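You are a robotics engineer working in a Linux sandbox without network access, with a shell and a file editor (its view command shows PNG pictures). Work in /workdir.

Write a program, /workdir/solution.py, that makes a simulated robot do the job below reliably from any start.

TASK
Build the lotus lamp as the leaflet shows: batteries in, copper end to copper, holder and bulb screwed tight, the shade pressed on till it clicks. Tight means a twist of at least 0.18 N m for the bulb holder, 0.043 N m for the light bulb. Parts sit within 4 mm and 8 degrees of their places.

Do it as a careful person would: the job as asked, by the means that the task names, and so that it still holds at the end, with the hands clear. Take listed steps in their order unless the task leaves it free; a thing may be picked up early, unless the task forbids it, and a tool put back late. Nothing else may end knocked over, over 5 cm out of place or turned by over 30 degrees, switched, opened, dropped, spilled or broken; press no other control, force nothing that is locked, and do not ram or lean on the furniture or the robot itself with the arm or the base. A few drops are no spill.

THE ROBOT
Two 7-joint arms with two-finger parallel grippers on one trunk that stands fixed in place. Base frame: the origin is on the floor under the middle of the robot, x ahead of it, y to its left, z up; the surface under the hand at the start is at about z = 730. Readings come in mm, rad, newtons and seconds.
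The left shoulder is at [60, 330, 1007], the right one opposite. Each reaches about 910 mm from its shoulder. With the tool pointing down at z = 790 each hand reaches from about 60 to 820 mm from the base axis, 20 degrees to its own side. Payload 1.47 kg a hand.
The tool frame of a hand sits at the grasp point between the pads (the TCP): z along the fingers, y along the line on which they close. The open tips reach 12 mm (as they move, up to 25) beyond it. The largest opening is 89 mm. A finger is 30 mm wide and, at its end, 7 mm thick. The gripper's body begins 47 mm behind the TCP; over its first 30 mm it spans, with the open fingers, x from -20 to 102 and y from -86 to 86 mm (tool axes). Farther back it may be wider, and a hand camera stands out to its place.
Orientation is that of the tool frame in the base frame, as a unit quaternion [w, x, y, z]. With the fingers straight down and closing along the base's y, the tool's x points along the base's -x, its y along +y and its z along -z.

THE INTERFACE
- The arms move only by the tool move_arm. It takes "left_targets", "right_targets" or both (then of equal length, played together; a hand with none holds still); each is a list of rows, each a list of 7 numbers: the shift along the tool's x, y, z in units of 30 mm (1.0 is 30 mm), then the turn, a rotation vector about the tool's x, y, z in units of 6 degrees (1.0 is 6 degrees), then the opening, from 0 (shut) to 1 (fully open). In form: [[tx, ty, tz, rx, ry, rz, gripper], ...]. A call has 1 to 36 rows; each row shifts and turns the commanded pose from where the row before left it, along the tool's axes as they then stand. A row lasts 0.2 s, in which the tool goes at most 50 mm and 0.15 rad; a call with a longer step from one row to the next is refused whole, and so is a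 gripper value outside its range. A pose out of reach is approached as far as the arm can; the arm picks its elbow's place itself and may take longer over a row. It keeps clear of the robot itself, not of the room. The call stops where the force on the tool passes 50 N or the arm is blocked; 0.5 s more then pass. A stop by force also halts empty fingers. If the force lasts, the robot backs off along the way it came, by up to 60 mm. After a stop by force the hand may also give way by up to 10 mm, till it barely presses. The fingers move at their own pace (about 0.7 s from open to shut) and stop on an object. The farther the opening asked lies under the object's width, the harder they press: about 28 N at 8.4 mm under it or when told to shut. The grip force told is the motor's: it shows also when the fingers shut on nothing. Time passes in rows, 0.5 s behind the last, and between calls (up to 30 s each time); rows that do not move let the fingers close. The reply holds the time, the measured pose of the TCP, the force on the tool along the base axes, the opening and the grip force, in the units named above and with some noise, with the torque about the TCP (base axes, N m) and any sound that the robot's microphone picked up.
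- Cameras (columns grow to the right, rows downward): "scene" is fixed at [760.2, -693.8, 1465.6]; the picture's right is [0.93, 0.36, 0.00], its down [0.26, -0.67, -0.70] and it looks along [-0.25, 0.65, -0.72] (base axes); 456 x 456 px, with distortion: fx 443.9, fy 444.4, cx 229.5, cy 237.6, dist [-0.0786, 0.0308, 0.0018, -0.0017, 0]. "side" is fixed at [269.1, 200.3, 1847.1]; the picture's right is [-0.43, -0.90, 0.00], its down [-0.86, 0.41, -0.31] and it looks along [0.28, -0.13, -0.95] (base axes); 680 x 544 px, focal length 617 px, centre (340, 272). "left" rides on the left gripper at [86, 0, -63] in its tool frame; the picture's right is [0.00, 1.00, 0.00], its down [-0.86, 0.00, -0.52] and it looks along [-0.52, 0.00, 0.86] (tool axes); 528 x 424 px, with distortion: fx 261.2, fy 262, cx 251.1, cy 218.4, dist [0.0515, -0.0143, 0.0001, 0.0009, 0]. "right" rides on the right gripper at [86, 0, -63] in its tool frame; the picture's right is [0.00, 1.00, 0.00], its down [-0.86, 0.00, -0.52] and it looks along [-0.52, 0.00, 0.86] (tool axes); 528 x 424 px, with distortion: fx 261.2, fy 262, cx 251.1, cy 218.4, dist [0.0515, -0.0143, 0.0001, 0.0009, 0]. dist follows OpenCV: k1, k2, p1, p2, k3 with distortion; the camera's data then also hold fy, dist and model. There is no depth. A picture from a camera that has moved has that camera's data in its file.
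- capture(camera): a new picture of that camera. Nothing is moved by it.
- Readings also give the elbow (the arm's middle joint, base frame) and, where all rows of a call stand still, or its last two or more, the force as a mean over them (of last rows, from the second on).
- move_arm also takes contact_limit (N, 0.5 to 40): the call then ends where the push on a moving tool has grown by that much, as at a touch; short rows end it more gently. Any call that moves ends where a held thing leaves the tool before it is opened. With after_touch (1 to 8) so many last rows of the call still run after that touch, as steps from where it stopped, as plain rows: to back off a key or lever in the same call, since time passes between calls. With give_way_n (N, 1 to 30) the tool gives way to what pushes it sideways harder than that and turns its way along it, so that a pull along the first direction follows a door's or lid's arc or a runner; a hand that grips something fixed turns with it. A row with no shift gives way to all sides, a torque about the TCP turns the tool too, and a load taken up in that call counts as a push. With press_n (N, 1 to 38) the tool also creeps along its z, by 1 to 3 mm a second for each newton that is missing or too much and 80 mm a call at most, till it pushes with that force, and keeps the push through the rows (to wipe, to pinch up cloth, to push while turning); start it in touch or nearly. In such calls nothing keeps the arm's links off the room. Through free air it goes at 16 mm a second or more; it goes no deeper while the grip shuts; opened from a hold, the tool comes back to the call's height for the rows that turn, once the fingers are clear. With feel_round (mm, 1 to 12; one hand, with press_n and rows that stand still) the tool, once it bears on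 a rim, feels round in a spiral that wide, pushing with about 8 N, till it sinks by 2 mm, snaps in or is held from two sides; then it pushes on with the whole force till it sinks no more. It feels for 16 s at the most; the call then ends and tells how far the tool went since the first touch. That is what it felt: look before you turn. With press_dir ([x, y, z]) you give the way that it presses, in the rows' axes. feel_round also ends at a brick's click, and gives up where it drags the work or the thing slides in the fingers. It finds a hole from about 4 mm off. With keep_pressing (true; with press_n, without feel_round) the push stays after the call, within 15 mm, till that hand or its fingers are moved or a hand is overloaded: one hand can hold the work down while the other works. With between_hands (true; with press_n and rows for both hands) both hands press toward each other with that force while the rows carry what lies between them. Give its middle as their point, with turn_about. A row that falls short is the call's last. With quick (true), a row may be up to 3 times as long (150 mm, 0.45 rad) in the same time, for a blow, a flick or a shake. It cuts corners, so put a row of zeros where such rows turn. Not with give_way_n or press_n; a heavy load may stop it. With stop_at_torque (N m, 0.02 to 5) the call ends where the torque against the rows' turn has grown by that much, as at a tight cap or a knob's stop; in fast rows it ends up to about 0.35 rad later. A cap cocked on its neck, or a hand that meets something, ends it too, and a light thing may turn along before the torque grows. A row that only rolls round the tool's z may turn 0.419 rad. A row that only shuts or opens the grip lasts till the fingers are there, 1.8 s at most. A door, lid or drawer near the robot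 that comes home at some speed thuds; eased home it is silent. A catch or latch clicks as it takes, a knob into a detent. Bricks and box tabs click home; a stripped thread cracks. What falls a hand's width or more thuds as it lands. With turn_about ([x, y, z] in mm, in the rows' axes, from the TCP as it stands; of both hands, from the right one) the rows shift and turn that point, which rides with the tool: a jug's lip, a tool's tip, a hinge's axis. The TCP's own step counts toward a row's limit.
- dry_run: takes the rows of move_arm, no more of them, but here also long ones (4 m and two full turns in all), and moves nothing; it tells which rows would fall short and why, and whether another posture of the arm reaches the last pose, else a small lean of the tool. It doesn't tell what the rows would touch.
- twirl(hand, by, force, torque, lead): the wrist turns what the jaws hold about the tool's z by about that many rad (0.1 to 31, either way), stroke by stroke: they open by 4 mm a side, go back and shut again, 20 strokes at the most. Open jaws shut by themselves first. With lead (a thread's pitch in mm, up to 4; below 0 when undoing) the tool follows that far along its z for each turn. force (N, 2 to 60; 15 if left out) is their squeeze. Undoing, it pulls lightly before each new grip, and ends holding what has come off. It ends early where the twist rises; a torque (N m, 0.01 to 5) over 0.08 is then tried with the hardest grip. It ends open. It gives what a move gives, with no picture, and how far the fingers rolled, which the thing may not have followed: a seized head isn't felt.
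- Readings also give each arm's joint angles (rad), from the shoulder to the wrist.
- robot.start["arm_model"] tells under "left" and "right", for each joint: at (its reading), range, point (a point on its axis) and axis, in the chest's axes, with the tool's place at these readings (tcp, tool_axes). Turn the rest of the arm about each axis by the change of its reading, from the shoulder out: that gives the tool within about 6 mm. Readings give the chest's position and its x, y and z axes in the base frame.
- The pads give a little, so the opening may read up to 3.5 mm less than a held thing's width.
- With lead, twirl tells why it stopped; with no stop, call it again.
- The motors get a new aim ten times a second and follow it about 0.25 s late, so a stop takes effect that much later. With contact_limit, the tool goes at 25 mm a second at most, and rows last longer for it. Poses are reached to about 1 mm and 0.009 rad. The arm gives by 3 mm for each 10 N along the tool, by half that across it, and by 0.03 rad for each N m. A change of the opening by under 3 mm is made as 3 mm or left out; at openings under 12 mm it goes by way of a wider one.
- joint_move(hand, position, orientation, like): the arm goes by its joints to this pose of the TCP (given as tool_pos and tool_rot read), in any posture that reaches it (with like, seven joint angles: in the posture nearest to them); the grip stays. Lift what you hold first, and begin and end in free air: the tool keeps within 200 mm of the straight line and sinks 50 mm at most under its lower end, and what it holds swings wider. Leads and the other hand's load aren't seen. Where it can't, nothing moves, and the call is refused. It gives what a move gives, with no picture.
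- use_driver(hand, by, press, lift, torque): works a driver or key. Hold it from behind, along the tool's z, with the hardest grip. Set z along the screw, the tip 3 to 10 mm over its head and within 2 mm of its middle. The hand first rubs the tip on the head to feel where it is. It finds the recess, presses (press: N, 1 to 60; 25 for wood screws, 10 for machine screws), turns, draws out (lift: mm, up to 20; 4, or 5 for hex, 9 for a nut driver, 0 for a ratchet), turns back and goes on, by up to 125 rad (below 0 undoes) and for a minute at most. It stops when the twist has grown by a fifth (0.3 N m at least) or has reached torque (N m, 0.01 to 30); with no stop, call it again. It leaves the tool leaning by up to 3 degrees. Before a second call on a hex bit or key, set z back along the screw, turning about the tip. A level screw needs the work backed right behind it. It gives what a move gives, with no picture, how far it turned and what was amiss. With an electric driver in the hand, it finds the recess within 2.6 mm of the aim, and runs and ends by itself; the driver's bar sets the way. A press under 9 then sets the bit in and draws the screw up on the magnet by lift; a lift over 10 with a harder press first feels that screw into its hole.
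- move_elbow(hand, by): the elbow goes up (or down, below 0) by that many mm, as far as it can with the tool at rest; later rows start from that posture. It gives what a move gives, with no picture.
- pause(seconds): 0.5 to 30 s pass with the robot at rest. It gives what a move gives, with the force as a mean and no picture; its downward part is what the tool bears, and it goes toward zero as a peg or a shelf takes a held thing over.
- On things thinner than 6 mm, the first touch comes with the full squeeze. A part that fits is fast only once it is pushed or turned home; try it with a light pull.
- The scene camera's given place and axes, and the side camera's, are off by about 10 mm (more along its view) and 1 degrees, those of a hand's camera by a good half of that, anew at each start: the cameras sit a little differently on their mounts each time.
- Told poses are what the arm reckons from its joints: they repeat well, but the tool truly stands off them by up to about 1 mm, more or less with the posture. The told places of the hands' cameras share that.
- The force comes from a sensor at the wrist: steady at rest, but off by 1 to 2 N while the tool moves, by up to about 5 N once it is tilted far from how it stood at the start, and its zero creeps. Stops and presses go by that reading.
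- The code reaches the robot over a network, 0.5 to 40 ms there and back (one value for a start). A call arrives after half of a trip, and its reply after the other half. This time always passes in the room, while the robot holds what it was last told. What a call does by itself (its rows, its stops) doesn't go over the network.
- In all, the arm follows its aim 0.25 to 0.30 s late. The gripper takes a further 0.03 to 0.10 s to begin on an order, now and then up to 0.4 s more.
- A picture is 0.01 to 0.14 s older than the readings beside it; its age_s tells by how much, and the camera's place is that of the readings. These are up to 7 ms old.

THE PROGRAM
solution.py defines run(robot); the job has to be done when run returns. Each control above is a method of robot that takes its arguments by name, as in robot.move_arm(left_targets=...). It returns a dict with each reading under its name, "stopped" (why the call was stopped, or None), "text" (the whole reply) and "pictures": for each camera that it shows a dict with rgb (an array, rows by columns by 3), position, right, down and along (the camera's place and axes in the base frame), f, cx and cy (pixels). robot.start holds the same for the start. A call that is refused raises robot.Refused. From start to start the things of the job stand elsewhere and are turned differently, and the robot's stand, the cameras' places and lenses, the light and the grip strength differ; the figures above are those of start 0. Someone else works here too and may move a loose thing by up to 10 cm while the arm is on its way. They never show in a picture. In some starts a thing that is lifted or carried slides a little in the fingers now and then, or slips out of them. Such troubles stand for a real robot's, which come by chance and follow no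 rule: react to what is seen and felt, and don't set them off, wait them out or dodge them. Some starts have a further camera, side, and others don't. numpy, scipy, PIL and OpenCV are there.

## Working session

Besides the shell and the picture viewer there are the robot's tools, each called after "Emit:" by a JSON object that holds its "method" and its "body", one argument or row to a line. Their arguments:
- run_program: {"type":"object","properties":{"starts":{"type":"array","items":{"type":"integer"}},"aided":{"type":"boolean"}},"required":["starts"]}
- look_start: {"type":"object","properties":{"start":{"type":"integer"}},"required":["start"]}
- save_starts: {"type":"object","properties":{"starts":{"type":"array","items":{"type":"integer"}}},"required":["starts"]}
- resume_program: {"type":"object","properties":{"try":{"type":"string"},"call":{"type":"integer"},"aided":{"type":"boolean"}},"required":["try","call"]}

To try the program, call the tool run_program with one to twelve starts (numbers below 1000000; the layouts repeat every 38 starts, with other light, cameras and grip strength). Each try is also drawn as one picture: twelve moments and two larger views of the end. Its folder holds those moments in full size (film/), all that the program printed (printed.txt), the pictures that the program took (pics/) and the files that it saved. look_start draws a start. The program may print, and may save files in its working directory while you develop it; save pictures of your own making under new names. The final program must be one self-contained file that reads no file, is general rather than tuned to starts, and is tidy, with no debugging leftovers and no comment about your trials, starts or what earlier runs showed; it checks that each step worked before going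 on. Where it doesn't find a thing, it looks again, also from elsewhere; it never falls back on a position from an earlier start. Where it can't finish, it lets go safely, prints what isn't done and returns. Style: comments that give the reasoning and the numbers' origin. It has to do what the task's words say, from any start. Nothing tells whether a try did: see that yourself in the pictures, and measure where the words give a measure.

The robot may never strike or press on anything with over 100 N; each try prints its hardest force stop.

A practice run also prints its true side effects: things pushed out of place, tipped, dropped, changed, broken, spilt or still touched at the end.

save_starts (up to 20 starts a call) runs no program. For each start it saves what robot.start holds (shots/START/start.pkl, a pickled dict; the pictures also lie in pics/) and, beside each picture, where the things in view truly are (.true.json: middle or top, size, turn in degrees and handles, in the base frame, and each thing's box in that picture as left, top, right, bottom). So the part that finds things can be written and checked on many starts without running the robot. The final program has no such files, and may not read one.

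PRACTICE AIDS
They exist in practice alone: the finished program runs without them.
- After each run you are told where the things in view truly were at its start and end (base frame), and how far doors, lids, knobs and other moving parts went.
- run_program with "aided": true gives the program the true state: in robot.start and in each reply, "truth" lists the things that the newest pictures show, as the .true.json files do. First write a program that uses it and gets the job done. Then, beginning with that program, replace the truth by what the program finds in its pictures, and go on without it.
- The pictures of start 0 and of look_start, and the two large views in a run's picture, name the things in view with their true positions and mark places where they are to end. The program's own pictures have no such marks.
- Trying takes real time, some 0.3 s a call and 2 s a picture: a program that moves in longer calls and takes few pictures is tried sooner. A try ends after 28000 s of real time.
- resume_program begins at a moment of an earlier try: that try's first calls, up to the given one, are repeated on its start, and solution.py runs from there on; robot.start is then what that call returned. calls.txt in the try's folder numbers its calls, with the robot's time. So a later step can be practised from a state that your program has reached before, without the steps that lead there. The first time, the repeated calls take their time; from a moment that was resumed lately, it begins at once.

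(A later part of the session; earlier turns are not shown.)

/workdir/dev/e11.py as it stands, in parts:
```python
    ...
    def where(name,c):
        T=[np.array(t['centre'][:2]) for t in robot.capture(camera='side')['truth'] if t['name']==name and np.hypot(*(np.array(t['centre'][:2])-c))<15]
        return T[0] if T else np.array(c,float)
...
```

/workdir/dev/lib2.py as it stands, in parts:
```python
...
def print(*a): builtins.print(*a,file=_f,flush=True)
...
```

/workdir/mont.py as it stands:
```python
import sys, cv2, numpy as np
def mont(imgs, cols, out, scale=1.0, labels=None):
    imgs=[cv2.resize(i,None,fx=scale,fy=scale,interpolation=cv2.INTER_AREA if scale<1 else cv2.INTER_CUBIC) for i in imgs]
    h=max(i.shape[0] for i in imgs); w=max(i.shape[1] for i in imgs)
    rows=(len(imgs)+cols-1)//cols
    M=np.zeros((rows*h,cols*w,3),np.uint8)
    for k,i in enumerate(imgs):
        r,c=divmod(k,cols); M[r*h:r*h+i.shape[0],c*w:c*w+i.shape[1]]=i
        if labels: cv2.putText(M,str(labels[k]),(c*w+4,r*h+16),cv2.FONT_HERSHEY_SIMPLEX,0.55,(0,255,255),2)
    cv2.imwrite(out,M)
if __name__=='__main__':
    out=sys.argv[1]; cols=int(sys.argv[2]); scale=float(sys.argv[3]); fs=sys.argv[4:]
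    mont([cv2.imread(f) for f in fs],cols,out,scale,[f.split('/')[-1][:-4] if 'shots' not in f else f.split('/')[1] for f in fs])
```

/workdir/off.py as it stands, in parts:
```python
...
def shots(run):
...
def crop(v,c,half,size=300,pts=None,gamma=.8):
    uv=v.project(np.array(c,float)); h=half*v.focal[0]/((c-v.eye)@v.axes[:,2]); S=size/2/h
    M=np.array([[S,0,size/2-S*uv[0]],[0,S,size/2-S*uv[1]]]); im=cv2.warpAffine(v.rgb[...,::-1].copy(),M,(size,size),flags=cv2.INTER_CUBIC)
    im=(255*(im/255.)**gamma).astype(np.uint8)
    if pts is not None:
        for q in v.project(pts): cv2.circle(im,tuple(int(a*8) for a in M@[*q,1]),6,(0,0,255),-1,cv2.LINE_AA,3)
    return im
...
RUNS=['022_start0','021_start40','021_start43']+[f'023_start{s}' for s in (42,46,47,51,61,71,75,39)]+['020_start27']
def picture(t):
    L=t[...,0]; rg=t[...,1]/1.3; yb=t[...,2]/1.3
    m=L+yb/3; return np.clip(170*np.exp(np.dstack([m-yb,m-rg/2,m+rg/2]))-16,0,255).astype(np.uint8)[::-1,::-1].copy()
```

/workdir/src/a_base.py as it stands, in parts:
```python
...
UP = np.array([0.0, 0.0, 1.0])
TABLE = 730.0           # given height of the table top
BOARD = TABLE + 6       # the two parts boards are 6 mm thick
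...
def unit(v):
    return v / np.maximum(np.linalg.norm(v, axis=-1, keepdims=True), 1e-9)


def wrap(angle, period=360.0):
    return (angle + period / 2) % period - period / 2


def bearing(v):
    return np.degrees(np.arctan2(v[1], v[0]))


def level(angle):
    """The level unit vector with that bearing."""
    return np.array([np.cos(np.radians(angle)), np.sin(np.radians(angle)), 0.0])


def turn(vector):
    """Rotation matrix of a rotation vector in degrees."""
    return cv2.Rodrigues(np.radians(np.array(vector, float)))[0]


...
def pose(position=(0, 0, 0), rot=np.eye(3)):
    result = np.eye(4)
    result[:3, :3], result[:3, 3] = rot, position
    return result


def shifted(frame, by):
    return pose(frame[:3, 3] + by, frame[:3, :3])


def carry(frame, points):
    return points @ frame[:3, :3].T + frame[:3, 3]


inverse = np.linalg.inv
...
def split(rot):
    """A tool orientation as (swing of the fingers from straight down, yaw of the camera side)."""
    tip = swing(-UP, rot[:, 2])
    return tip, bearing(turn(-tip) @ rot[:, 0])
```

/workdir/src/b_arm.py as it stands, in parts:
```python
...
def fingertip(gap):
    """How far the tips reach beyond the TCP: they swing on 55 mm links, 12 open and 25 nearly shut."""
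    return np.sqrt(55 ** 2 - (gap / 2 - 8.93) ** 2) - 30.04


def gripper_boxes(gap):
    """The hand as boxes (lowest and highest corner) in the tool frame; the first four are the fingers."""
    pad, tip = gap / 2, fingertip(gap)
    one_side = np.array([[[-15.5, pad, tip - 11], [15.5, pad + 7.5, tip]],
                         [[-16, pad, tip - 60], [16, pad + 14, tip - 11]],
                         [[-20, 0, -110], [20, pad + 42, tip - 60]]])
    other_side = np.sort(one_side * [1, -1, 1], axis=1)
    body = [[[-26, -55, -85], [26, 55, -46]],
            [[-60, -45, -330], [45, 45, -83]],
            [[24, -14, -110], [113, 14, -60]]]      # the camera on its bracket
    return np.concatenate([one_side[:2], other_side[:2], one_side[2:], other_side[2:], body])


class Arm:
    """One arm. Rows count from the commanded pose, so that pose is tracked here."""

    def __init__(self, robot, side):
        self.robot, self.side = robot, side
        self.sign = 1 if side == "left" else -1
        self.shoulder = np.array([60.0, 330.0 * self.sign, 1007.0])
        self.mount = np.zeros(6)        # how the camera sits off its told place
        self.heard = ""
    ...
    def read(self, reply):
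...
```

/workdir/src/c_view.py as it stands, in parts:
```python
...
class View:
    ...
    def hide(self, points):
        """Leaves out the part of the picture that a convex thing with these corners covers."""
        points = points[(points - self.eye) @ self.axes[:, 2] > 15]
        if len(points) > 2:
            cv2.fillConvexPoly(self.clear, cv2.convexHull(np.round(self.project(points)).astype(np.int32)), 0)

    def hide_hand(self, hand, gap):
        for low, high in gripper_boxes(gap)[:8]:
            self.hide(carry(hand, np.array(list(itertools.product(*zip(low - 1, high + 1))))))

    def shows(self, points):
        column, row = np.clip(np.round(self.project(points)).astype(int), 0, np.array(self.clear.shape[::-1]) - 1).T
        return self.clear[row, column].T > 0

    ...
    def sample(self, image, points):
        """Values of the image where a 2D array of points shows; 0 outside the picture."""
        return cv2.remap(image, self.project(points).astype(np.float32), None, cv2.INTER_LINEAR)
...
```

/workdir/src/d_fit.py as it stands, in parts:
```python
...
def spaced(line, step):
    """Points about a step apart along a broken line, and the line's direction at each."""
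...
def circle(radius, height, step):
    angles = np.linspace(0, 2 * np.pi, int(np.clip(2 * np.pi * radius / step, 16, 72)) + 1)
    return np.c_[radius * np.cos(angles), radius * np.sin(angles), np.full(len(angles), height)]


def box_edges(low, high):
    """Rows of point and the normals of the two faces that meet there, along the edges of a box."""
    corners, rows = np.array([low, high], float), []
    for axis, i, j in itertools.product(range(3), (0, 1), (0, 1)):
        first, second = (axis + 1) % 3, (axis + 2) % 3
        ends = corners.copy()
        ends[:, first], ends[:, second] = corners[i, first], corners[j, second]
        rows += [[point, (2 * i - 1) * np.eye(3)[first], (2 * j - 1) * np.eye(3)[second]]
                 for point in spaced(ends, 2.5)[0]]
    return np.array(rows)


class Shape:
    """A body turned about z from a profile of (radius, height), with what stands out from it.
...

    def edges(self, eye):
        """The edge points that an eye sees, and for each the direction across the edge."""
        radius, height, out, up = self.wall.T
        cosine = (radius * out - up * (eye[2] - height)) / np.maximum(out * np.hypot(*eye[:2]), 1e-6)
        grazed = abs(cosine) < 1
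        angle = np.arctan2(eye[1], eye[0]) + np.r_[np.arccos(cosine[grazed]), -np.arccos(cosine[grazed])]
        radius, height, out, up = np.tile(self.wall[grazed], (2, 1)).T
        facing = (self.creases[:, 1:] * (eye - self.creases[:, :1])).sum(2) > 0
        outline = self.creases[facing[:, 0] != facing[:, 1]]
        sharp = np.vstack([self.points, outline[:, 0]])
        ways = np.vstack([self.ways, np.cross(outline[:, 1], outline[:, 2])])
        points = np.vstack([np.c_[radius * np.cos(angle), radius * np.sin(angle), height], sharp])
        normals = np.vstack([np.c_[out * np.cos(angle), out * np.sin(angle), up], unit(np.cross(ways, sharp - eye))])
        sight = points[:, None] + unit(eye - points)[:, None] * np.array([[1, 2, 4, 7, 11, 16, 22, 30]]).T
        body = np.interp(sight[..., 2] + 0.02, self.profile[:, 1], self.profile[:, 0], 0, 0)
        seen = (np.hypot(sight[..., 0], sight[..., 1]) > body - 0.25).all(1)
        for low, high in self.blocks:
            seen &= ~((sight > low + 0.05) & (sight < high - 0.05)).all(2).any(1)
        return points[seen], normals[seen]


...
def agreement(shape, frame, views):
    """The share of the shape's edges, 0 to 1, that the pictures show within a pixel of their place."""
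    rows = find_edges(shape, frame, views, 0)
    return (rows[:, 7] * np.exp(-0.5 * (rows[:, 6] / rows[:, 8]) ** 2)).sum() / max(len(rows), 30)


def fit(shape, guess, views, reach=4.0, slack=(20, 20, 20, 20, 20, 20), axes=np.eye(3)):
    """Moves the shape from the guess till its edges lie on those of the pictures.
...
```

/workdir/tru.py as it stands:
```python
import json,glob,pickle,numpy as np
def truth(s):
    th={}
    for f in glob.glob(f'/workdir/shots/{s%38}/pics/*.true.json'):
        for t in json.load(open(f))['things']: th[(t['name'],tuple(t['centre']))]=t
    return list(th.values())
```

View /workdir/tmp/a.png

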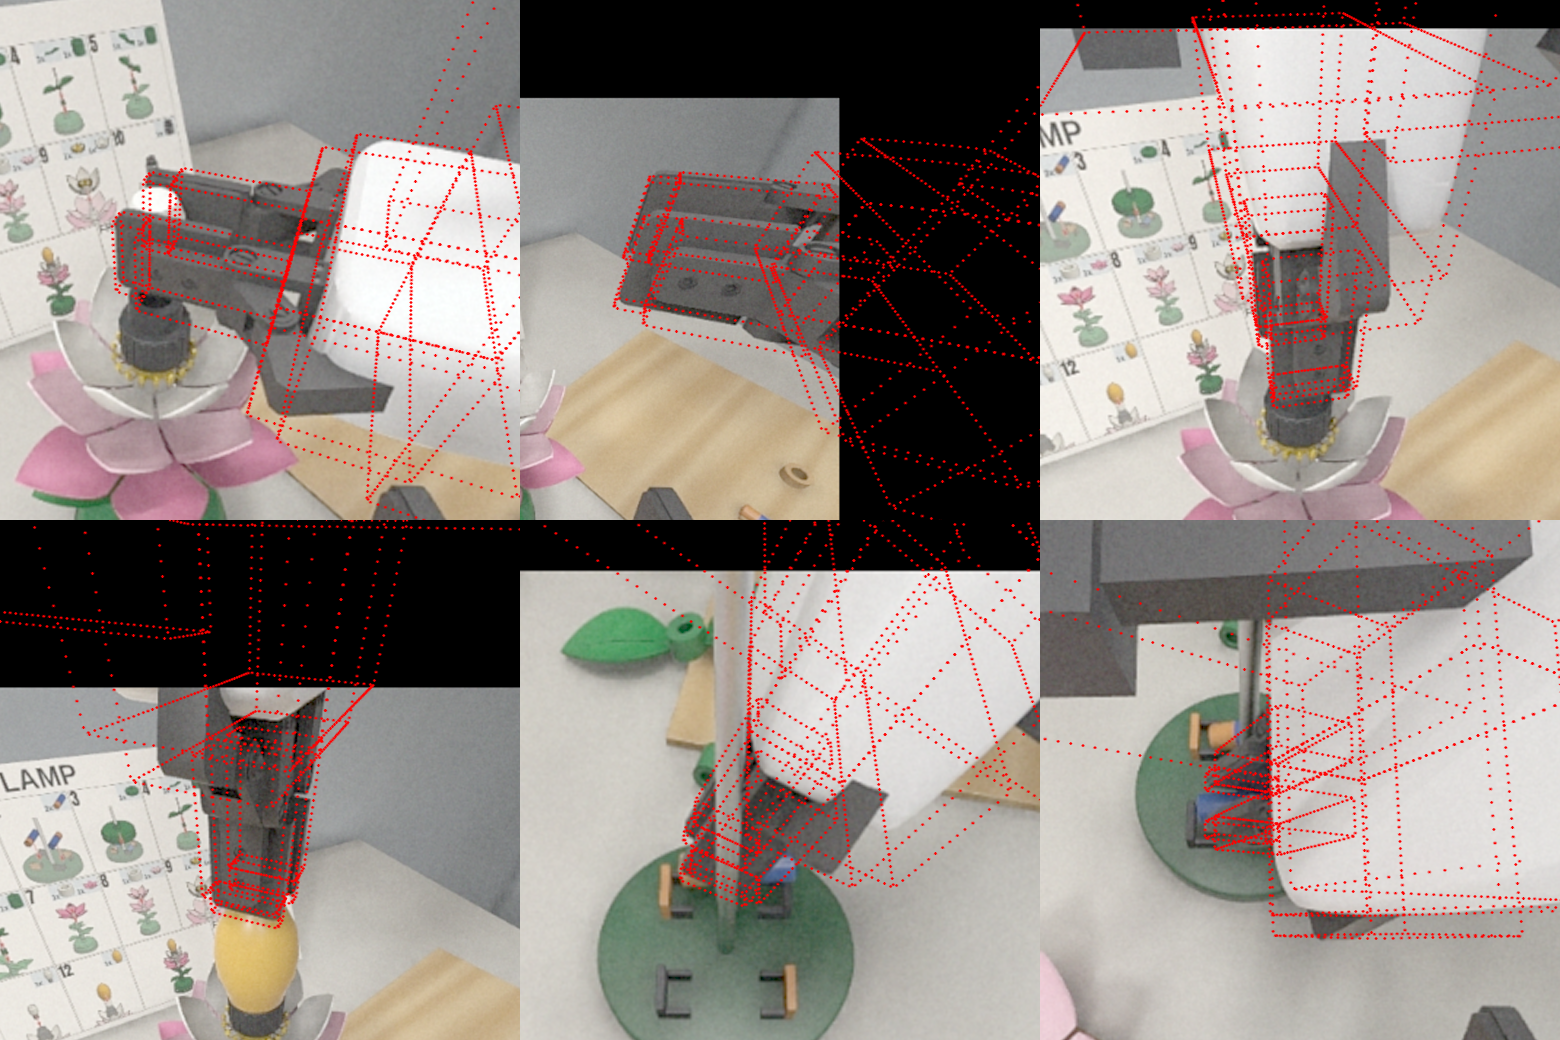

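```bash
cd /workdir && python3 - <<'E'
s=open('src/b_arm.py').read()
a=s.index('def gripper_boxes'); b=s.index('class Arm:')
s=s[:a]+'''def gripper_boxes(gap):
    """The hand as boxes (lowest and highest corner) in the tool frame: six for the fingers, then the rest."""
    pad, tip = gap / 2, fingertip(gap)
    finger = np.array([[[-15.5, pad, tip - 11], [15.5, pad + 7.5, tip]],
                       [[-16, pad, tip - 46], [16, pad + 14, tip - 11]],
                       [[-16, pad, tip - 75], [16, pad + 23, tip - 46]]])
    rest = [[[-12, -pad - 45, -100], [12, pad + 45, tip - 60]],     # knuckles
            [[-26, -55, -85], [26, 55, -46]],                       # palm
            [[-60, -48, -330], [42, 48, -83]],                      # motor and wrist
            [[24, -14, -110], [113, 14, -60]]]                      # camera on its bracket
    return np.concatenate([finger, np.sort(finger * [1, -1, 1], axis=1), rest])


def corners(box):
    return np.array(list(itertools.product(*box.T)))


'''+s[b:]
open('src/b_arm.py','w').write(s)
s=open('src/c_view.py').read()
s=s.replace('''        for low, high in gripper_boxes(gap)[:8]:
            self.hide(carry(hand, np.array(list(itertools.product(*zip(low - 1, high + 1))))))''','''        for box in gripper_boxes(gap)[:8]:
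            self.hide(carry(hand, corners(box + [[-0.5], [0.5]])))''')
open('src/c_view.py','w').write(s)
s=open('src/d_fit.py').read()
s=s.replace("    corners, rows = np.array([low, high], float), []","    box, rows = np.array([low, high], float), []").replace("ends = corners.copy()","ends = box.copy()").replace("corners[i, first], corners[j, second]","box[i, first], box[j, second]")
s=s.replace('''    def edges(self, eye):''','''    def surface(self):
        """Points about 3 mm apart all over the shape."""
        skin = np.vstack([[0, self.profile[0, 1]], self.profile, [0, self.profile[-1, 1]]])
        points = [circle(radius, height, 3.0) for radius, height in np.vstack([spaced(skin, 3.0)[0], self.profile])]
        points += [self.creases[:, 0]]
        if len(self.petal):
            rim = spaced(np.vstack([[10, 5, 3], self.petal]), 3.0)[0]       # petals spring from low on the hub
            blade = np.vstack([spaced(np.array([p, p * [1, -1, 1]]), 3.0)[0] for p in rim] + [rim, rim * [1, -1, 1]])
            points += [blade @ turn(UP * 360 * k / self.fold).T for k in range(self.fold)]
        return np.vstack(points)

    def edges(self, eye):''')
s=s.replace("int(np.clip(2 * np.pi * radius / step, 16, 72)) + 1","int(np.clip(2 * np.pi * radius / step, 12, 90)) + 1")
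open('src/d_fit.py','w').write(s)
E
cat > src/e_parts.py <<'E'
# ---------------------------------------------------------------- the parts
# Sizes were measured in close pictures. A part's z runs up its hole from its underside.

# Colours in the pictures' tones, counted from the grey of the table.
MOSS, GREEN, DULL_GREEN, LEAF_GREEN = (-0.7, -0.28, 0), (-0.85, -0.88, 0.1), (-0.9, -0.65, 0.17), (-0.9, -1.2, 0.16)
PINK, PALE_PINK, WHITE, BLACK = (-0.07, 0.72, -0.04), (0.09, 0.29, -0.02), (0.22, 0, 0), (-1.5, 0, 0)
YELLOW, AMBER, BLUE, COPPER = (-0.2, 0.16, 1.3), (-0.35, 0.35, 1.2), (-0.5, -0.32, -0.83), (-0.3, 0.47, 0.73)
GREY, WOOD, SHADED_WOOD = (0, 0, 0), (-0.19, 0.21, 0.45), (-0.9, 0.28, 0.57)


class Kind:
    """A kind of part.

    paints: its colours, each with the heights between which it shows.
    width, band: what the pads close on, and between which heights they may bear.
    floor: the fingertips stay above this height, clear of petals or of the part below.
    rolls: it may be found lying.
    """

    def __init__(self, name, shape, paints, width=0, band=(0, 0), floor=None, rolls=False, cloud=None):
        self.name, self.shape, self.paints = name, shape, paints
        self.width, self.band, self.floor, self.rolls = width, band, floor, rolls
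        self.cloud = shape.surface() if cloud is None else cloud
        self.height = shape.profile[-1, 1]
        self.radius = np.linalg.norm(self.cloud[:, :2], axis=1).max()
        self.period = 360 / shape.fold if shape.fold > 1 else 0     # after this turn it looks the same; 0 if round


class Thing:
    def __init__(self, kind, frame):
        self.kind, self.frame = kind, frame

    @property
    def centre(self):
        return carry(self.frame, self.kind.shape.middle)

    @property
    def cloud(self):
        return carry(self.frame, self.kind.cloud)


def turned(profile, sharp, *holes, **more):
    """A shape whose profile has sharp edges at the listed corners."""
    return Shape(profile, [profile[k] for k in sharp] + list(holes), **more)


def hub(radius, height, petal=(), fold=1):
    """A ring with the 9 mm hole for the stem; petals hide its lower edge."""
    return turned([(radius, 0), (radius, height)], [1] if petal else [0, 1], (4.3, height), petal=petal, fold=fold)


STEM_TOP = 228.0
FOOT_PROFILE = [(59.7, 0), (59.7, 12.5), (58.9, 14)]
CRADLE = 25.0           # a battery lies this far beside the stem, along the foot's x, with its axis 21 high
FOOT = Kind("lamp foot", turned(FOOT_PROFILE, [0, 2], fold=2, blocks=[
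    [(25.8, CRADLE - 10.2, 14), (29.8, CRADLE + 10.2, 26.5)],       # contact plate
    [(15.5, CRADLE + 7.5, 14), (25.8, CRADLE + 10.2, 22)],          # the fins beside it
    [(15.5, CRADLE - 10.2, 14), (25.8, CRADLE - 7.5, 22)]]), [(MOSS, 0, 99)])
BATTERY = Kind("battery", turned([(6.8, -25), (6.8, 23.2)], [0, 1], (6.8, 9.2)),
               [(BLUE, -99, 9), (COPPER, 10, 99)], 14, (-12, 12), rolls=True)
COVER = Kind("foot cover", turned([(54.4, 0), (54.4, 16.7), (49.7, 23.6), (11.7, 23.61), (11.7, 40)],
                                  [0, 1, 2, 4], (4.3, 40)), [(GREEN, 0, 99)], 23, (24, 40), 27)
SLEEVE = Kind("stem sleeve", hub(8.8, 16), [(DULL_GREEN, 0, 99)], 18, (0, 16), rolls=True)
LEAF = Kind("leaf pair", hub(11, 12, [(14, 10.5, 7.4), (22, 16.9, 10.7), (32, 20.6, 13.5), (42, 20.8, 14.7),
                                      (54, 17.1, 14.5), (66, 9.6, 12.7), (76.3, 0, 9.7)], 2),
            [(LEAF_GREEN, 0, 99)], 22, (0, 12), 2.5)
CALYX = Kind("calyx", hub(13.2, 14, [(15, 7.7, 3.8), (20, 10, 4.6), (26, 9.8, 5.6), (32, 6.7, 6.1), (39.5, 0, 7)], 5),
             [(LEAF_GREEN, 0, 99)], 26, (0, 14), 7)
LARGE = Kind("large petal tier", hub(11.2, 16, [(43.4, 26.1, 16), (56.2, 22, 20.5), (69, 13.2, 25.6),
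                                                (81.7, 0, 31.4)], 6), [(PINK, 0, 99)], 22, (0, 16), 9)
MEDIUM = Kind("medium petal tier", hub(11.2, 16, [(37.1, 21.8, 19.4), (45.7, 19.6, 24.5), (54.4, 12, 31.9),
                                                  (63, 0, 41.3)], 6), [(PALE_PINK, 0, 99)], 22, (0, 16), 9.5)
SMALL = Kind("small petal tier", hub(11.2, 16, [(33.3, 18.3, 23.4), (37.8, 16.2, 27), (42.4, 10.5, 34.3),
                                                (46.9, 0, 45.5)], 6), [(WHITE, 16, 16)], 22, (0, 16), 10.5)
SPACER = Kind("spacer", hub(9.2, 9), [(WHITE, 0, 99)], 18, (0, 9), rolls=True)
CROWN = Kind("stamen crown", hub(12.2, 10), [(YELLOW, 10, 10)], 43, (0, 10),
             cloud=np.vstack([hub(12.2, 10).surface(), circle(21.3, 3, 3), circle(21.3, 8, 3)]))    # with its stamens
HOLDER = Kind("bulb holder", turned([(16.1, 0), (16.1, 19), (11.8, 19.01), (11.8, 33)], [0, 1, 3], (7.3, 33)),
              [(BLACK, 0, 99)], 32, (0, 19), rolls=True)
BULB = Kind("light bulb", turned([(5, 0), (6.3, 2), (6.3, 14), (7.6, 14.01), (11, 22), (11.15, 35.7), (7.8, 43),
                                  (3, 45)], [3]), [(WHITE, 17, 99)], 22, (22, 36), rolls=True)
SHADE = Kind("shade", turned([(15.7, 0), (17, 8), (20.5, 18), (22, 30), (19.7, 42), (14.5, 52), (6, 60), (3, 63)],
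                             [0], (12, 0)), [(AMBER, 0, 99)], 44, (24, 36), rolls=True)
STAND = Kind("wooden ring", turned([(13, 0), (13, 10)], [0, 1], (8, 10)), [(SHADED_WOOD, 10, 10)])

# The leaflet's order after the batteries: kind, height of its underside above the table
# (the hubs' heights summed up) and the turn of its petals from the line through both cradles' middles.
STACK = [(COVER, 14, 0), (SLEEVE, 54, 0), (LEAF, 70, 60), (SLEEVE, 82, 0), (LEAF, 98, 150), (SLEEVE, 110, 0),
         (CALYX, 126, 0), (LARGE, 140, 0), (SPACER, 156, 0), (MEDIUM, 165, 30), (SPACER, 181, 0),
         (SMALL, 190, 0), (CROWN, 206, 0), (HOLDER, 216, 0), (BULB, 236, 0), (SHADE, 236, 0)]


E
cat > src/f_map.py <<'E'
# ---------------------------------------------------------------- finding the parts

CELL = 2.0


def likeness(tones, colour):
    """How near the tones are to a colour, 0 to 1. Shading shifts brightness, and glare pales strong colours."""
    spread = [0.12 if colour == WHITE else 0.4, 0.06 + 0.3 * abs(colour[1]), 0.06 + 0.3 * abs(colour[2])]
    off = (tones - np.float32(colour)) / np.float32(spread)
    if colour == WHITE:
        off[..., 0] = np.minimum(off[..., 0], 0)
    if colour == BLACK:
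        off[..., 0] = np.maximum(off[..., 0], 0)
    return np.exp(-0.5 * (off ** 2).sum(-1))


def disc(radius):
    size = 2 * round(radius / CELL) + 1
    return cv2.getStructuringElement(cv2.MORPH_ELLIPSE, (size, size))


def best_fit(kind, guess, views, reach=5.0, enough=0.8):
    """The best fit of a part near the guess, however it is tipped, and its agreement with the pictures."""
    shape, centre = kind.shape, carry(guess, kind.shape.middle)
    tips = [0, 35, 70, 90] if kind.rolls else [0, 15]
    turns = [turn(level(way) * tip) for tip in tips for way in range(0, 360, 60 if tip else 360)]
    if kind.period > 0 and kind is not LEAF:
        turns[1:1] = [turn(UP * kind.period * k / 3) for k in (1, 2)]
    if kind.rolls:
        turns.insert(1, turn(level(0) * 180))
    best = (0.0, guess)
    for change in turns:
        frame = fit(shape, shifted(pose(rot=guess[:3, :3] @ change) @ pose(-shape.middle), centre), views, reach)
        score = agreement(shape, frame, views)
        if score > best[0] + 0.01:
            best = (score, frame)
        if best[0] > enough:
            break
    return best[1], best[0]


class Map:
    """The table from above: the median of the pictures, laid on a plane half way up the low parts.

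    Tall things (the stem, the hands) fall on different cells in each picture and drop out.
    """

    def __init__(self, views, leaflet):
        self.views = views
        x, y = np.meshgrid(np.arange(180, 960, CELL), np.arange(-640, 820, CELL), indexing="ij")
        self.grid = np.dstack([x, y, np.full(x.shape, TABLE + 15)])
        layers = np.array([view.sample(view.tones, self.grid) for view in views])
        seen = np.array([view.shows(self.grid) & (unit(view.eye - self.grid)[..., 2] > 0.65) for view in views])
        covered = seen.any(0)

        # The grey table is the bright ground with the least colour; it is each picture's white balance.
        rough = self.median(layers, seen)
        bright = covered & (rough[..., 0] > np.median(rough[covered, 0]) - 0.15)
        tint = np.linalg.norm(rough[..., 1:], axis=2)
        grey = bright & (tint < np.percentile(tint[bright], 40))
        for layer, cells in zip(layers, seen):
            layer -= np.median(layer[cells & grey] if (cells & grey).sum() > 200 else rough[grey], axis=0)
        self.tones = self.median(layers, seen)

        self.bare, wood = (likeness(self.tones, colour) > 0.5 for colour in (GREY, WOOD))
        self.table = self.filled(self.bare, 1, cv2.convexHull)
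        self.boards = self.filled(wood & self.table, 2, lambda outline: cv2.boxPoints(cv2.minAreaRect(outline)))
        self.near_boards = cv2.dilate(np.uint8(self.boards), disc(4)) > 0
        # White parts are hardly brighter than the table, so its uneven lighting is taken out.
        ground = np.float32((self.bare | wood) & self.table)
        light = cv2.GaussianBlur(ground * (self.tones[..., 0] - np.float32(WOOD[0]) * wood), (0, 0), 12)
        self.tones[..., 0] -= light / (cv2.GaussianBlur(ground, (0, 0), 12) + 0.02)

        # The leaflet's drawings look like parts, so the ground at and behind it is not searched.
        behind = np.zeros(covered.shape, np.uint8)
        behind[self.cells(leaflet)] = 1
        behind = cv2.dilate(np.maximum.accumulate(behind, axis=0), disc(40)) > 0
        self.free = (cv2.dilate(np.uint8(self.table), disc(10)) > 0) & ~behind

    @staticmethod
    def median(layers, seen):
        ranked = np.sort(np.where(seen[..., None], layers, np.float32(9)), axis=0)
        count = seen.sum(0)[None, ..., None]
        low, high = (np.take_along_axis(ranked, np.maximum(k, 0), 0)[0] for k in ((count - 1) // 2, count // 2))
        return np.where(count[0] > 0, (low + high) / 2, np.float32(-0.5))

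    @staticmethod
    def filled(mask, count, outline):
        """The largest patches of the mask, each filled out to a simple outline."""
        mask = cv2.morphologyEx(np.uint8(mask), cv2.MORPH_OPEN, disc(6))
        patches = cv2.findContours(mask, cv2.RETR_EXTERNAL, cv2.CHAIN_APPROX_SIMPLE)[0]
        result = np.zeros_like(mask)
        for patch in sorted(patches, key=cv2.contourArea)[-count:]:
            cv2.fillConvexPoly(result, np.round(outline(patch)).astype(np.int32), 1)
        return result > 0

    def cells(self, points):
        index = np.round((points[..., :2] - self.grid[0, 0, :2]) / CELL).astype(int)
        return tuple(np.moveaxis(np.clip(index, 0, np.array(self.grid.shape[:2]) - 1), -1, 0))

    def ground(self, points):
        return np.where(self.near_boards[self.cells(points)], BOARD, TABLE)

    def footprint(self, points, margin=0):
        mask = np.zeros(self.free.shape, np.uint8)
        mask[self.cells(points)] = 1
        return cv2.dilate(cv2.morphologyEx(mask, cv2.MORPH_CLOSE, disc(4)), disc(margin)) > 0

    def matches(self, kind):
        """For each cell, how well the part's colours match there, and the best way for it to lie."""
        ways = [turn(UP * yaw) for yaw in np.arange(0, kind.period or 1, 10)]
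        if kind.rolls and kind.height > 20:
            ways += [turn(level(way) * 90) for way in range(0, 360, 15)]
        colours = [likeness(self.tones, colour) * self.free for colour, _, _ in kind.paints]
        half = int(np.linalg.norm(kind.cloud - kind.shape.middle, axis=1).max() / CELL) + 7
        scores = []
        for way in ways:
            cells = np.round((kind.cloud - kind.shape.middle) @ way.T / CELL).astype(int)[:, :2] + half
            score = 0
            for colour, (_, low, high) in zip(colours, kind.paints):
                inside = np.zeros((2 * half + 1,) * 2, np.uint8)
                inside[tuple(cells[(kind.cloud[:, 2] >= low) & (kind.cloud[:, 2] <= high)].T)] = 1
                inside = cv2.morphologyEx(inside, cv2.MORPH_CLOSE, disc(2))
                halo = cv2.dilate(inside, disc(10)) - cv2.dilate(inside, disc(2))
                score += cv2.filter2D(colour, -1, np.float32(inside / inside.sum() - halo / halo.sum()))
            scores.append(score / len(colours))
        return np.max(scores, axis=0), np.array(ways)[np.argmax(scores, axis=0)]

    def find(self, kind, count):
        """Up to that many parts of the kind. Colour proposes places; the edges in the pictures decide."""
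        score, ways = self.matches(kind)
        strong, tried = score.max(), []
        for _ in range(count + 5):
            cell = np.unravel_index(np.argmax(score * self.free), score.shape)
            if score[cell] < max(0.1, 0.4 * strong if len(tried) >= count else 0):
                break
            guess = shifted(pose(rot=ways[cell]) @ pose(-kind.shape.middle), self.grid[cell])
            guess[2, 3] += self.ground(self.grid[cell]) - carry(guess, kind.cloud)[:, 2].min()
            views = [view for view in self.views if view.shows(self.grid[cell])]
            views = sorted(views, key=lambda view: np.linalg.norm(view.eye - self.grid[cell]))[:5]
            frame, agreed = best_fit(kind, guess, views, enough=0.6)
            thing = Thing(kind, frame)
            if abs(thing.cloud[:, 2].min() - TABLE - 3) < 12 and agreed > 0.25:
                tried.append((agreed + 0.5 * score[cell], thing))
                thing.why = (round(float(score[cell]), 2), round(agreed, 2))
            score[self.footprint(carry(guess, kind.cloud), 6)] = 0
        found = []
        for _, thing in sorted(tried, key=lambda entry: -entry[0]):
            if len(found) < count and self.free[self.cells(thing.centre)]:
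                found.append(thing)
                self.free &= ~self.footprint(thing.cloud, 3)
        self.rest = [t.why for _, t in tried if t not in found]
        return found


def leaflet_marks(marks):
    """Of the marks in the room, those in a dense patch above the parts' height."""
    marks = marks[(marks[:, 2] > TABLE + 60) & (marks[:, 2] < TABLE + 300)]
    places = np.unique(np.round(marks / 10), axis=0) * 10
    return places[(np.linalg.norm(places[:, None] - places, axis=2) < 45).sum(1) > 5]


E
cat > t10.py <<'E'
from off import *
import time
ORDER=[(FOOT,1),(COVER,1),(LARGE,1),(MEDIUM,1),(LEAF,2),(CALYX,1),(SHADE,1),(BATTERY,2),(HOLDER,1),(CROWN,1),(SLEEVE,3),(SMALL,1),(BULB,1),(SPACER,2),(STAND,1)]
ims=[]
for r in ([RUNS[int(a)] for a in sys.argv[1:]] or RUNS):
    V,cal=shots(r); t0=time.time(); m=Map(V[:16],leaflet_marks(np.vstack([cal[h][1] for h in cal]))); s=int(r.split('start')[1]); T=truth(s)
    im=picture(m.tones); out=[]
    for k,n in ORDER:
        F=m.find(k,n)
        if len(F)<n: out.append(f'MISSING {k.name}')
        for t in F:
            tt=[q for q in T if q['name']==k.name]; e=''
            if tt:
                q=min(tt,key=lambda q:np.linalg.norm(np.array(q['centre'][:2])-t.centre[:2])); d=np.linalg.norm(np.array(q['centre'][:2])-t.centre[:2]); tilt=np.degrees(np.arccos(abs(t.frame[2,2])))
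                dy=wrap(bearing(t.frame[:3,0])-q['yaw']+(90 if k is FOOT else 0),k.period) if k.period else 0
                if d>6 or abs(tilt-q['tilt'])>12 or abs(dy)>5: e=f' ERR d{d:.0f} tilt{tilt:.0f}/{q["tilt"]:.0f} yaw{dy:.0f}'
            if e or t.why[1]<.5 or t.why[0]<.3: out.append(f'{k.name}{t.why}{e}')
            c=m.cells(carry(t.frame,k.shape.edges(carry(inverse(t.frame),t.centre+[1,1,2000]))[0])); im[::-1,::-1][c]=(0,0,255)
        if m.rest and max(x[1] for x in m.rest)>.4: out.append(f'[{k.name} rest {m.rest}]')
    for M,col in ((m.table,(255,0,0)),(m.boards,(255,255,0))): im[::-1,::-1][cv2.morphologyEx(np.uint8(M),cv2.MORPH_GRADIENT,np.ones((2,2)))>0]=col
    print(s,round(time.time()-t0),'s','; '.join(out),flush=True); ims.append(im[20:,20:-20])
mont(ims,3,'tmp/a.png',.8)
E
python3 t10.py
```

```text
0 15 s [battery rest [(0.31, np.float64(0.4)), (0.3, np.float64(0.41)), (0.28, np.float64(0.41)), (0.28, np.float64(0.41)), (0.27, np.float64(0.46))]]; stem sleeve(0.66, np.float64(0.73)) ERR d1 tilt8/90 yaw0; small petal tier(0.79, np.float64(0.28)) ERR d786 tilt20/0 yaw11; [light bulb rest [(0.33, np.float64(0.48)), (0.27, np.float64(0.55)), (0.26, np.float64(0.37))]]; [spacer rest [(0.33, np.float64(0.49)), (0.32, np.float64(0.4)), (0.28, np.float64(0.29)), (0.27, np.float64(0.74))]]
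40 16 s [battery rest [(0.31, np.float64(0.39)), (0.31, np.float64(0.44)), (0.31, np.float64(0.38)), (0.31, np.float64(0.54)), (0.29, np.float64(0.43))]]; [stem sleeve rest [(0.52, np.float64(0.64))]]; small petal tier(0.64, np.float64(0.31)) ERR d650 tilt16/0 yaw26; [light bulb rest [(0.36, np.float64(0.51)), (0.35, np.float64(0.49)), (0.31, np.float64(0.32)), (0.27, np.float64(0.54))]]; spacer(0.51, np.float64(0.55)) ERR d131 tilt78/35 yaw0; [spacer rest [(0.37, np.float64(0.55)), (0.35, np.float64(0.62)), (0.32, np.float64(0.47)), (0.31, np.float64(0.3)), (0.27, np.float64(0.44))]]
43 16 s leaf pair(0.63, np.float64(0.85)) ERR d2 tilt14/0 yaw0; [battery rest [(0.35, np.float64(0.41)), (0.34, np.float64(0.43)), (0.34, np.float64(0.4)), (0.33, np.float64(0.47))]]; small petal tier(0.69, np.float64(0.33)) ERR d806 tilt7/0 yaw-7; [light bulb rest [(0.39, np.float64(0.53)), (0.38, np.float64(0.54)), (0.38, np.float64(0.53)), (0.24, np.float64(0.45))]]; spacer(0.27, np.float64(0.9)); spacer(0.32, np.float64(0.65)) ERR d266 tilt20/0 yaw0; [spacer rest [(0.55, np.float64(0.53)), (0.53, np.float64(0.49)), (0.45, np.float64(0.44))]]
42 19 s [battery rest [(0.31, np.float64(0.37)), (0.31, np.float64(0.42)), (0.29, np.float64(0.46)), (0.29, np.float64(0.38))]]; stem sleeve(0.6, np.float64(0.76)) ERR d1 tilt18/90 yaw0; stem sleeve(0.45, np.float64(0.77)) ERR d1 tilt8/90 yaw0; [stem sleeve rest [(0.35, np.float64(0.61))]]; [light bulb rest [(0.44, np.float64(0.29)), (0.4, np.float64(0.37)), (0.35, np.float64(0.38)), (0.33, np.float64(0.47))]]; spacer(0.38, np.float64(0.51)) ERR d380 tilt87/46 yaw0; spacer(0.42, np.float64(0.39)) ERR d572 tilt82/46 yaw0; [wooden ring rest [(0.37, np.float64(0.44)), (0.24, np.float64(0.3)), (0.22, np.float64(0.31)), (0.2, np.float64(0.38)), (0.16, np.float64(0.26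))]]
46 15 s medium petal tier(0.56, np.float64(0.33)) ERR d8 tilt14/20 yaw-0; [battery rest [(0.32, np.float64(0.47)), (0.32, np.float64(0.38)), (0.31, np.float64(0.39)), (0.31, np.float64(0.48))]]; small petal tier(0.68, np.float64(0.29)) ERR d792 tilt6/0 yaw-13; [light bulb rest [(0.35, np.float64(0.49)), (0.22, np.float64(0.3)), (0.22, np.float64(0.56)), (0.2, np.float64(0.42)), (0.19, np.float64(0.36))]]; spacer(0.26, np.float64(0.88)); spacer(0.36, np.float64(0.61)) ERR d184 tilt68/0 yaw0; [spacer rest [(0.27, np.float64(0.6)), (0.23, np.float64(0.58)), (0.22, np.float64(0.3)), (0.2, np.float64(0.5))]]
47 17 s [battery rest [(0.3, np.float64(0.41)), (0.29, np.float64(0.37)), (0.29, np.float64(0.45)), (0.29, np.float64(0.4)), (0.27, np.float64(0.4))]]; stem sleeve(0.54, np.float64(0.74)) ERR d0 tilt19/90 yaw0; [light bulb rest [(0.34, np.float64(0.44)), (0.3, np.float64(0.32))]]; spacer(0.34, np.float64(0.34)) ERR d506 tilt88/0 yaw0
51 14 s leaf pair(0.61, np.float64(0.67)) ERR d1 tilt9/22 yaw-0; [battery rest [(0.34, np.float64(0.42)), (0.33, np.float64(0.38)), (0.33, np.float64(0.41)), (0.33, np.float64(0.46)), (0.33, np.float64(0.37))]]; bulb holder(0.28, np.float64(0.85)); stem sleeve(0.53, np.float64(0.73)) ERR d1 tilt12/90 yaw0; small petal tier(0.46, np.float64(0.27)) ERR d24 tilt20/0 yaw-24; [light bulb rest [(0.36, np.float64(0.33)), (0.35, np.float64(0.63)), (0.32, np.float64(0.42)), (0.3, np.float64(0.27))]]; spacer(0.27, np.float64(0.92)); [spacer rest [(0.18, np.float64(0.4)), (0.16, np.float64(0.48))]]
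61 19 s [battery rest [(0.33, np.float64(0.39)), (0.33, np.float64(0.42)), (0.32, np.float64(0.37)), (0.32, np.float64(0.39)), (0.32, np.float64(0.44))]]; bulb holder(0.29, np.float64(0.77)); small petal tier(0.36, np.float64(0.26)) ERR d27 tilt6/0 yaw22; spacer(0.29, np.float64(0.93)); spacer(0.2, np.float64(0.53)) ERR d114 tilt11/36 yaw0
71 16 s [shade rest [(0.28, np.float64(0.42))]]; [battery rest [(0.33, np.float64(0.41)), (0.32, np.float64(0.43)), (0.32, np.float64(0.38)), (0.32, np.float64(0.46)), (0.31, np.float64(0.43))]]; small petal tier(0.73, np.float64(0.26)) ERR d408 tilt20/0 yaw12; [light bulb rest [(0.41, np.float64(0.58)), (0.32, np.float64(0.51)), (0.25, np.float64(0.5)), (0.21, np.float64(0.45))]]; spacer(0.29, np.float64(0.95)); [spacer rest [(0.5, np.float64(0.41)), (0.48, np.float64(0.43)), (0.41, np.float64(0.52)), (0.29, np.float64(0.4)), (0.24, np.float64(0.56))]]
75 15 s lamp foot(0.73, np.float64(0.56)) ERR d1 tilt1/0 yaw-11; [battery rest [(0.32, np.float64(0.39)), (0.32, np.float64(0.3)), (0.32, np.float64(0.4)), (0.32, np.float64(0.49)), (0.32, np.float64(0.47))]]; small petal tier(0.38, np.float64(0.26)) ERR d25 tilt16/0 yaw-27; spacer(0.18, np.float64(0.36)) ERR d149 tilt74/0 yaw0
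39 17 s [battery rest [(0.35, np.float64(0.4)), (0.34, np.float64(0.39)), (0.33, np.float64(0.41)), (0.33, np.float64(0.38)), (0.33, np.float64(0.47))]]; small petal tier(0.74, np.float64(0.27)) ERR d786 tilt25/0 yaw23; [light bulb rest [(0.38, np.float64(0.56)), (0.27, np.float64(0.51)), (0.26, np.float64(0.55)), (0.25, np.float64(0.49))]]; [spacer rest [(0.51, np.float64(0.59)), (0.48, np.float64(0.58)), (0.4, np.float64(0.6)), (0.34, np.float64(0.5))]]
27 19 s lamp foot(0.58, np.float64(0.54)) ERR d2 tilt1/0 yaw82; [battery rest [(0.34, np.float64(0.39)), (0.33, np.float64(0.36)), (0.32, np.float64(0.38)), (0.32, np.float64(0.44)), (0.32, np.float64(0.47))]]; stem sleeve(0.64, np.float64(0.74)) ERR d3 tilt11/90 yaw0; [stem sleeve rest [(0.51, np.float64(0.63))]]; small petal tier(0.74, np.float64(0.26)) ERR d816 tilt5/0 yaw-17; [light bulb rest [(0.4, np.float64(0.47)), (0.36, np.float64(0.42)), (0.36, np.float64(0.4)), (0.33, np.float64(0.4))]]; [spacer rest [(0.49, np.float64(0.41)), (0.43, np.float64(0.42)), (0.42, np.float64(0.61)), (0.35, np.float64(0.42))]]
```

View /workdir/tmp/a.png

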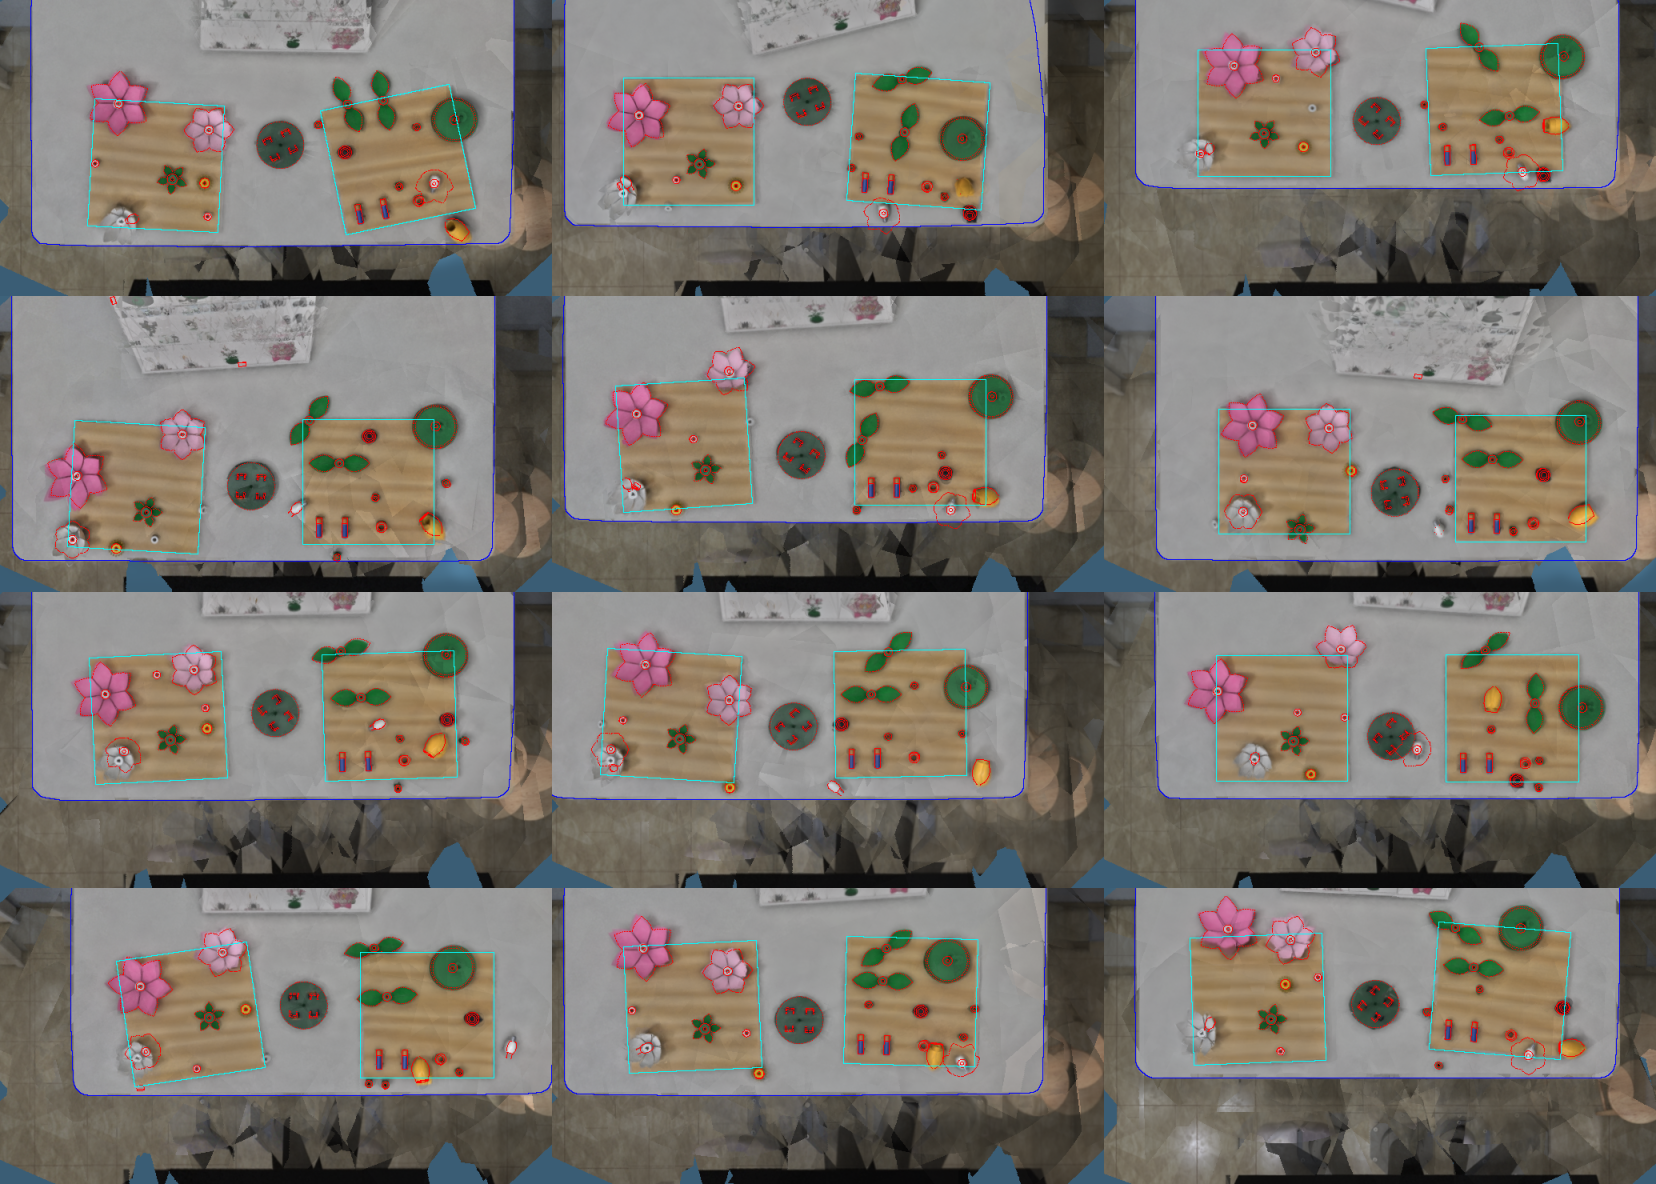

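```bash
cd /workdir && python3 - <<'E'
s=open('src/f_map.py').read()
a=s.index('    def matches(self'); b=s.index('def leaflet_marks')
s=s[:a]+'''    def matches(self, kind):
        """For each cell, how well the part's colours match there, and the best way for it to lie."""
        ways = [turn(UP * yaw) for yaw in np.arange(0, kind.period or 1, 10)]
        if kind.rolls:
            ways += [turn(level(way) * 90) for way in range(0, 360, 15 if kind.height > 20 else 60)]
        colours = [likeness(self.tones, colour) * self.free for colour, _, _ in kind.paints]
        half = int(np.linalg.norm(kind.cloud - kind.shape.middle, axis=1).max() / CELL) + 7
        scores = []
        for way in ways:
            cells = np.round((kind.cloud - kind.shape.middle) @ way.T / CELL).astype(int)[:, :2] + half
            score = 0
            for colour, (paint, low, high) in zip(colours, kind.paints):
                inside = np.zeros((2 * half + 1,) * 2, np.uint8)
                inside[tuple(cells[(kind.cloud[:, 2] >= low) & (kind.cloud[:, 2] <= high)].T)] = 1
                inside = cv2.morphologyEx(inside, cv2.MORPH_CLOSE, disc(2))
                halo = np.float32(cv2.dilate(inside, disc(10)) - cv2.dilate(inside, disc(2)))
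                if paint == WHITE and way[2, 2] > 0.9:      # the dark hole tells a white hub from a bright patch
                    inside[half - 2:half + 3, half - 2:half + 3] = 0
                    halo[half - 1:half + 2, half - 1:half + 2] = halo.sum() / 9
                score += cv2.filter2D(colour, -1, np.float32(inside / inside.sum() - halo / halo.sum()))
            scores.append(score / len(colours))
        return np.max(scores, axis=0), np.array(ways)[np.argmax(scores, axis=0)]

    def find(self, kind, count):
        """Likely parts of the kind, best first. Colour proposes places; the edges in the pictures decide.

        The ground under the first count of them is not searched again.
        """
        score, ways = self.matches(kind)
        score *= self.free
        found = []
        for _ in range(count + 6):
            cell = np.unravel_index(np.argmax(score), score.shape)
            place, colour = self.grid[cell], float(score[cell])
            if colour < 0.08 or sum(merit > colour + 0.7 for merit, _ in found) >= count:
                break
            score[np.linalg.norm(self.grid - place, axis=2) < 18] = 0
            guess = shifted(pose(rot=ways[cell]) @ pose(-kind.shape.middle), place)
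            guess[2, 3] += self.ground(place) - carry(guess, kind.cloud)[:, 2].min()
            views = sorted((view for view in self.views if view.shows(place)),
                           key=lambda view: np.linalg.norm(view.eye - place))
            frame, agreed = best_fit(kind, guess, views[:5], enough=0.75)
            thing = Thing(kind, frame)
            if abs(thing.cloud[:, 2].min() - TABLE - 3) < 10 and np.linalg.norm((thing.centre - place)[:2]) < 14:
                found.append((agreed + colour, thing))
                thing.why = (round(colour, 2), round(float(agreed), 2))
        things = []
        for _, thing in sorted(found, key=lambda entry: -entry[0]):
            if self.free[self.cells(thing.centre)]:
                things.append(thing)
                if len(things) <= count:
                    self.free &= ~self.footprint(thing.cloud, 3)
        return things


'''+s[b:]
s=s.replace('''cv2.dilate(np.maximum.accumulate(behind, axis=0), disc(40)) > 0''','''cv2.dilate(np.maximum.accumulate(behind, axis=0), disc(60)) > 0''')
open('src/f_map.py','w').write(s)
s=open('t10.py').read()
s=s.replace("(SMALL,1),(BULB,1)","(BULB,1),(SMALL,1)").replace("F=m.find(k,n)","F=m.find(k,n); rest=[t.why for t in F[n:]]; F=F[:n]")
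s=s.replace("if m.rest and max(x[1] for x in m.rest)>.4: out.append(f'[{k.name} rest {m.rest}]')","if rest and sum(rest[0])>sum(F[-1].why)-.25: out.append(f'[{k.name} {F[-1].why} next {rest[0]}]')\n        if k in (BULB,SHADE,SMALL,SPACER,HOLDER):\n            for t in F: v=min([v for v in V[:16] if v.shows(t.centre)],key=lambda v:np.linalg.norm(v.eye-t.centre)); crops.append(crop(v,t.centre,k.radius+18,130,carry(t.frame,k.shape.edges(carry(inverse(t.frame),v.eye))[0])))\n            crops+=[np.zeros((130,130,3),np.uint8)]*(n-len(F))")
s=s.replace("ims=[]","ims=[];crops=[]").replace("mont(ims,3,'tmp/a.png',.8)","mont(ims,3,'tmp/a.png',.8); mont(crops,12,'tmp/b.png')").replace("abs(tilt-q['tilt'])>12 or abs(dy)>5","abs(tilt-q['tilt'])>12 and not k.rolls or abs(dy)>5")
open('t10.py','w').write(s)
E
python3 t10.py
```

```text
0 6 s 
40 6 s spacer(0.23, 0.83)
43 7 s leaf pair(0.63, 0.85) ERR d2 tilt14/0 yaw0; spacer(0.27, 0.93)
42 7 s [light bulb (0.5, 0.74) next (0.61, 0.56)]; spacer(0.39, 0.67) ERR d242 tilt67/0 yaw0; [spacer (0.39, 0.67) next (0.48, 0.36)]; [wooden ring (0.33, 0.68) next (0.37, 0.44)]
46 9 s medium petal tier(0.56, 0.33) ERR d8 tilt14/20 yaw-0; spacer(0.23, 0.8)
47 9 s [light bulb (0.52, 0.56) next (0.53, 0.51)]; spacer(0.25, 0.63) ERR d1071 tilt63/0 yaw0; [spacer (0.25, 0.63) next (0.49, 0.34)]
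51 5 s bulb holder(0.28, 0.85)
61 10 s bulb holder(0.29, 0.77); [light bulb (0.48, 0.58) next (0.41, 0.53)]; spacer(0.18, 0.74)
71 6 s 
75 9 s lamp foot(0.73, 0.56) ERR d1 tilt1/0 yaw-11; spacer(0.18, 0.69)
39 7 s MISSING bulb holder
27 8 s lamp foot(0.58, 0.54) ERR d2 tilt1/0 yaw82; stem sleeve(0.51, 0.63) ERR d340 tilt35/90 yaw0
```

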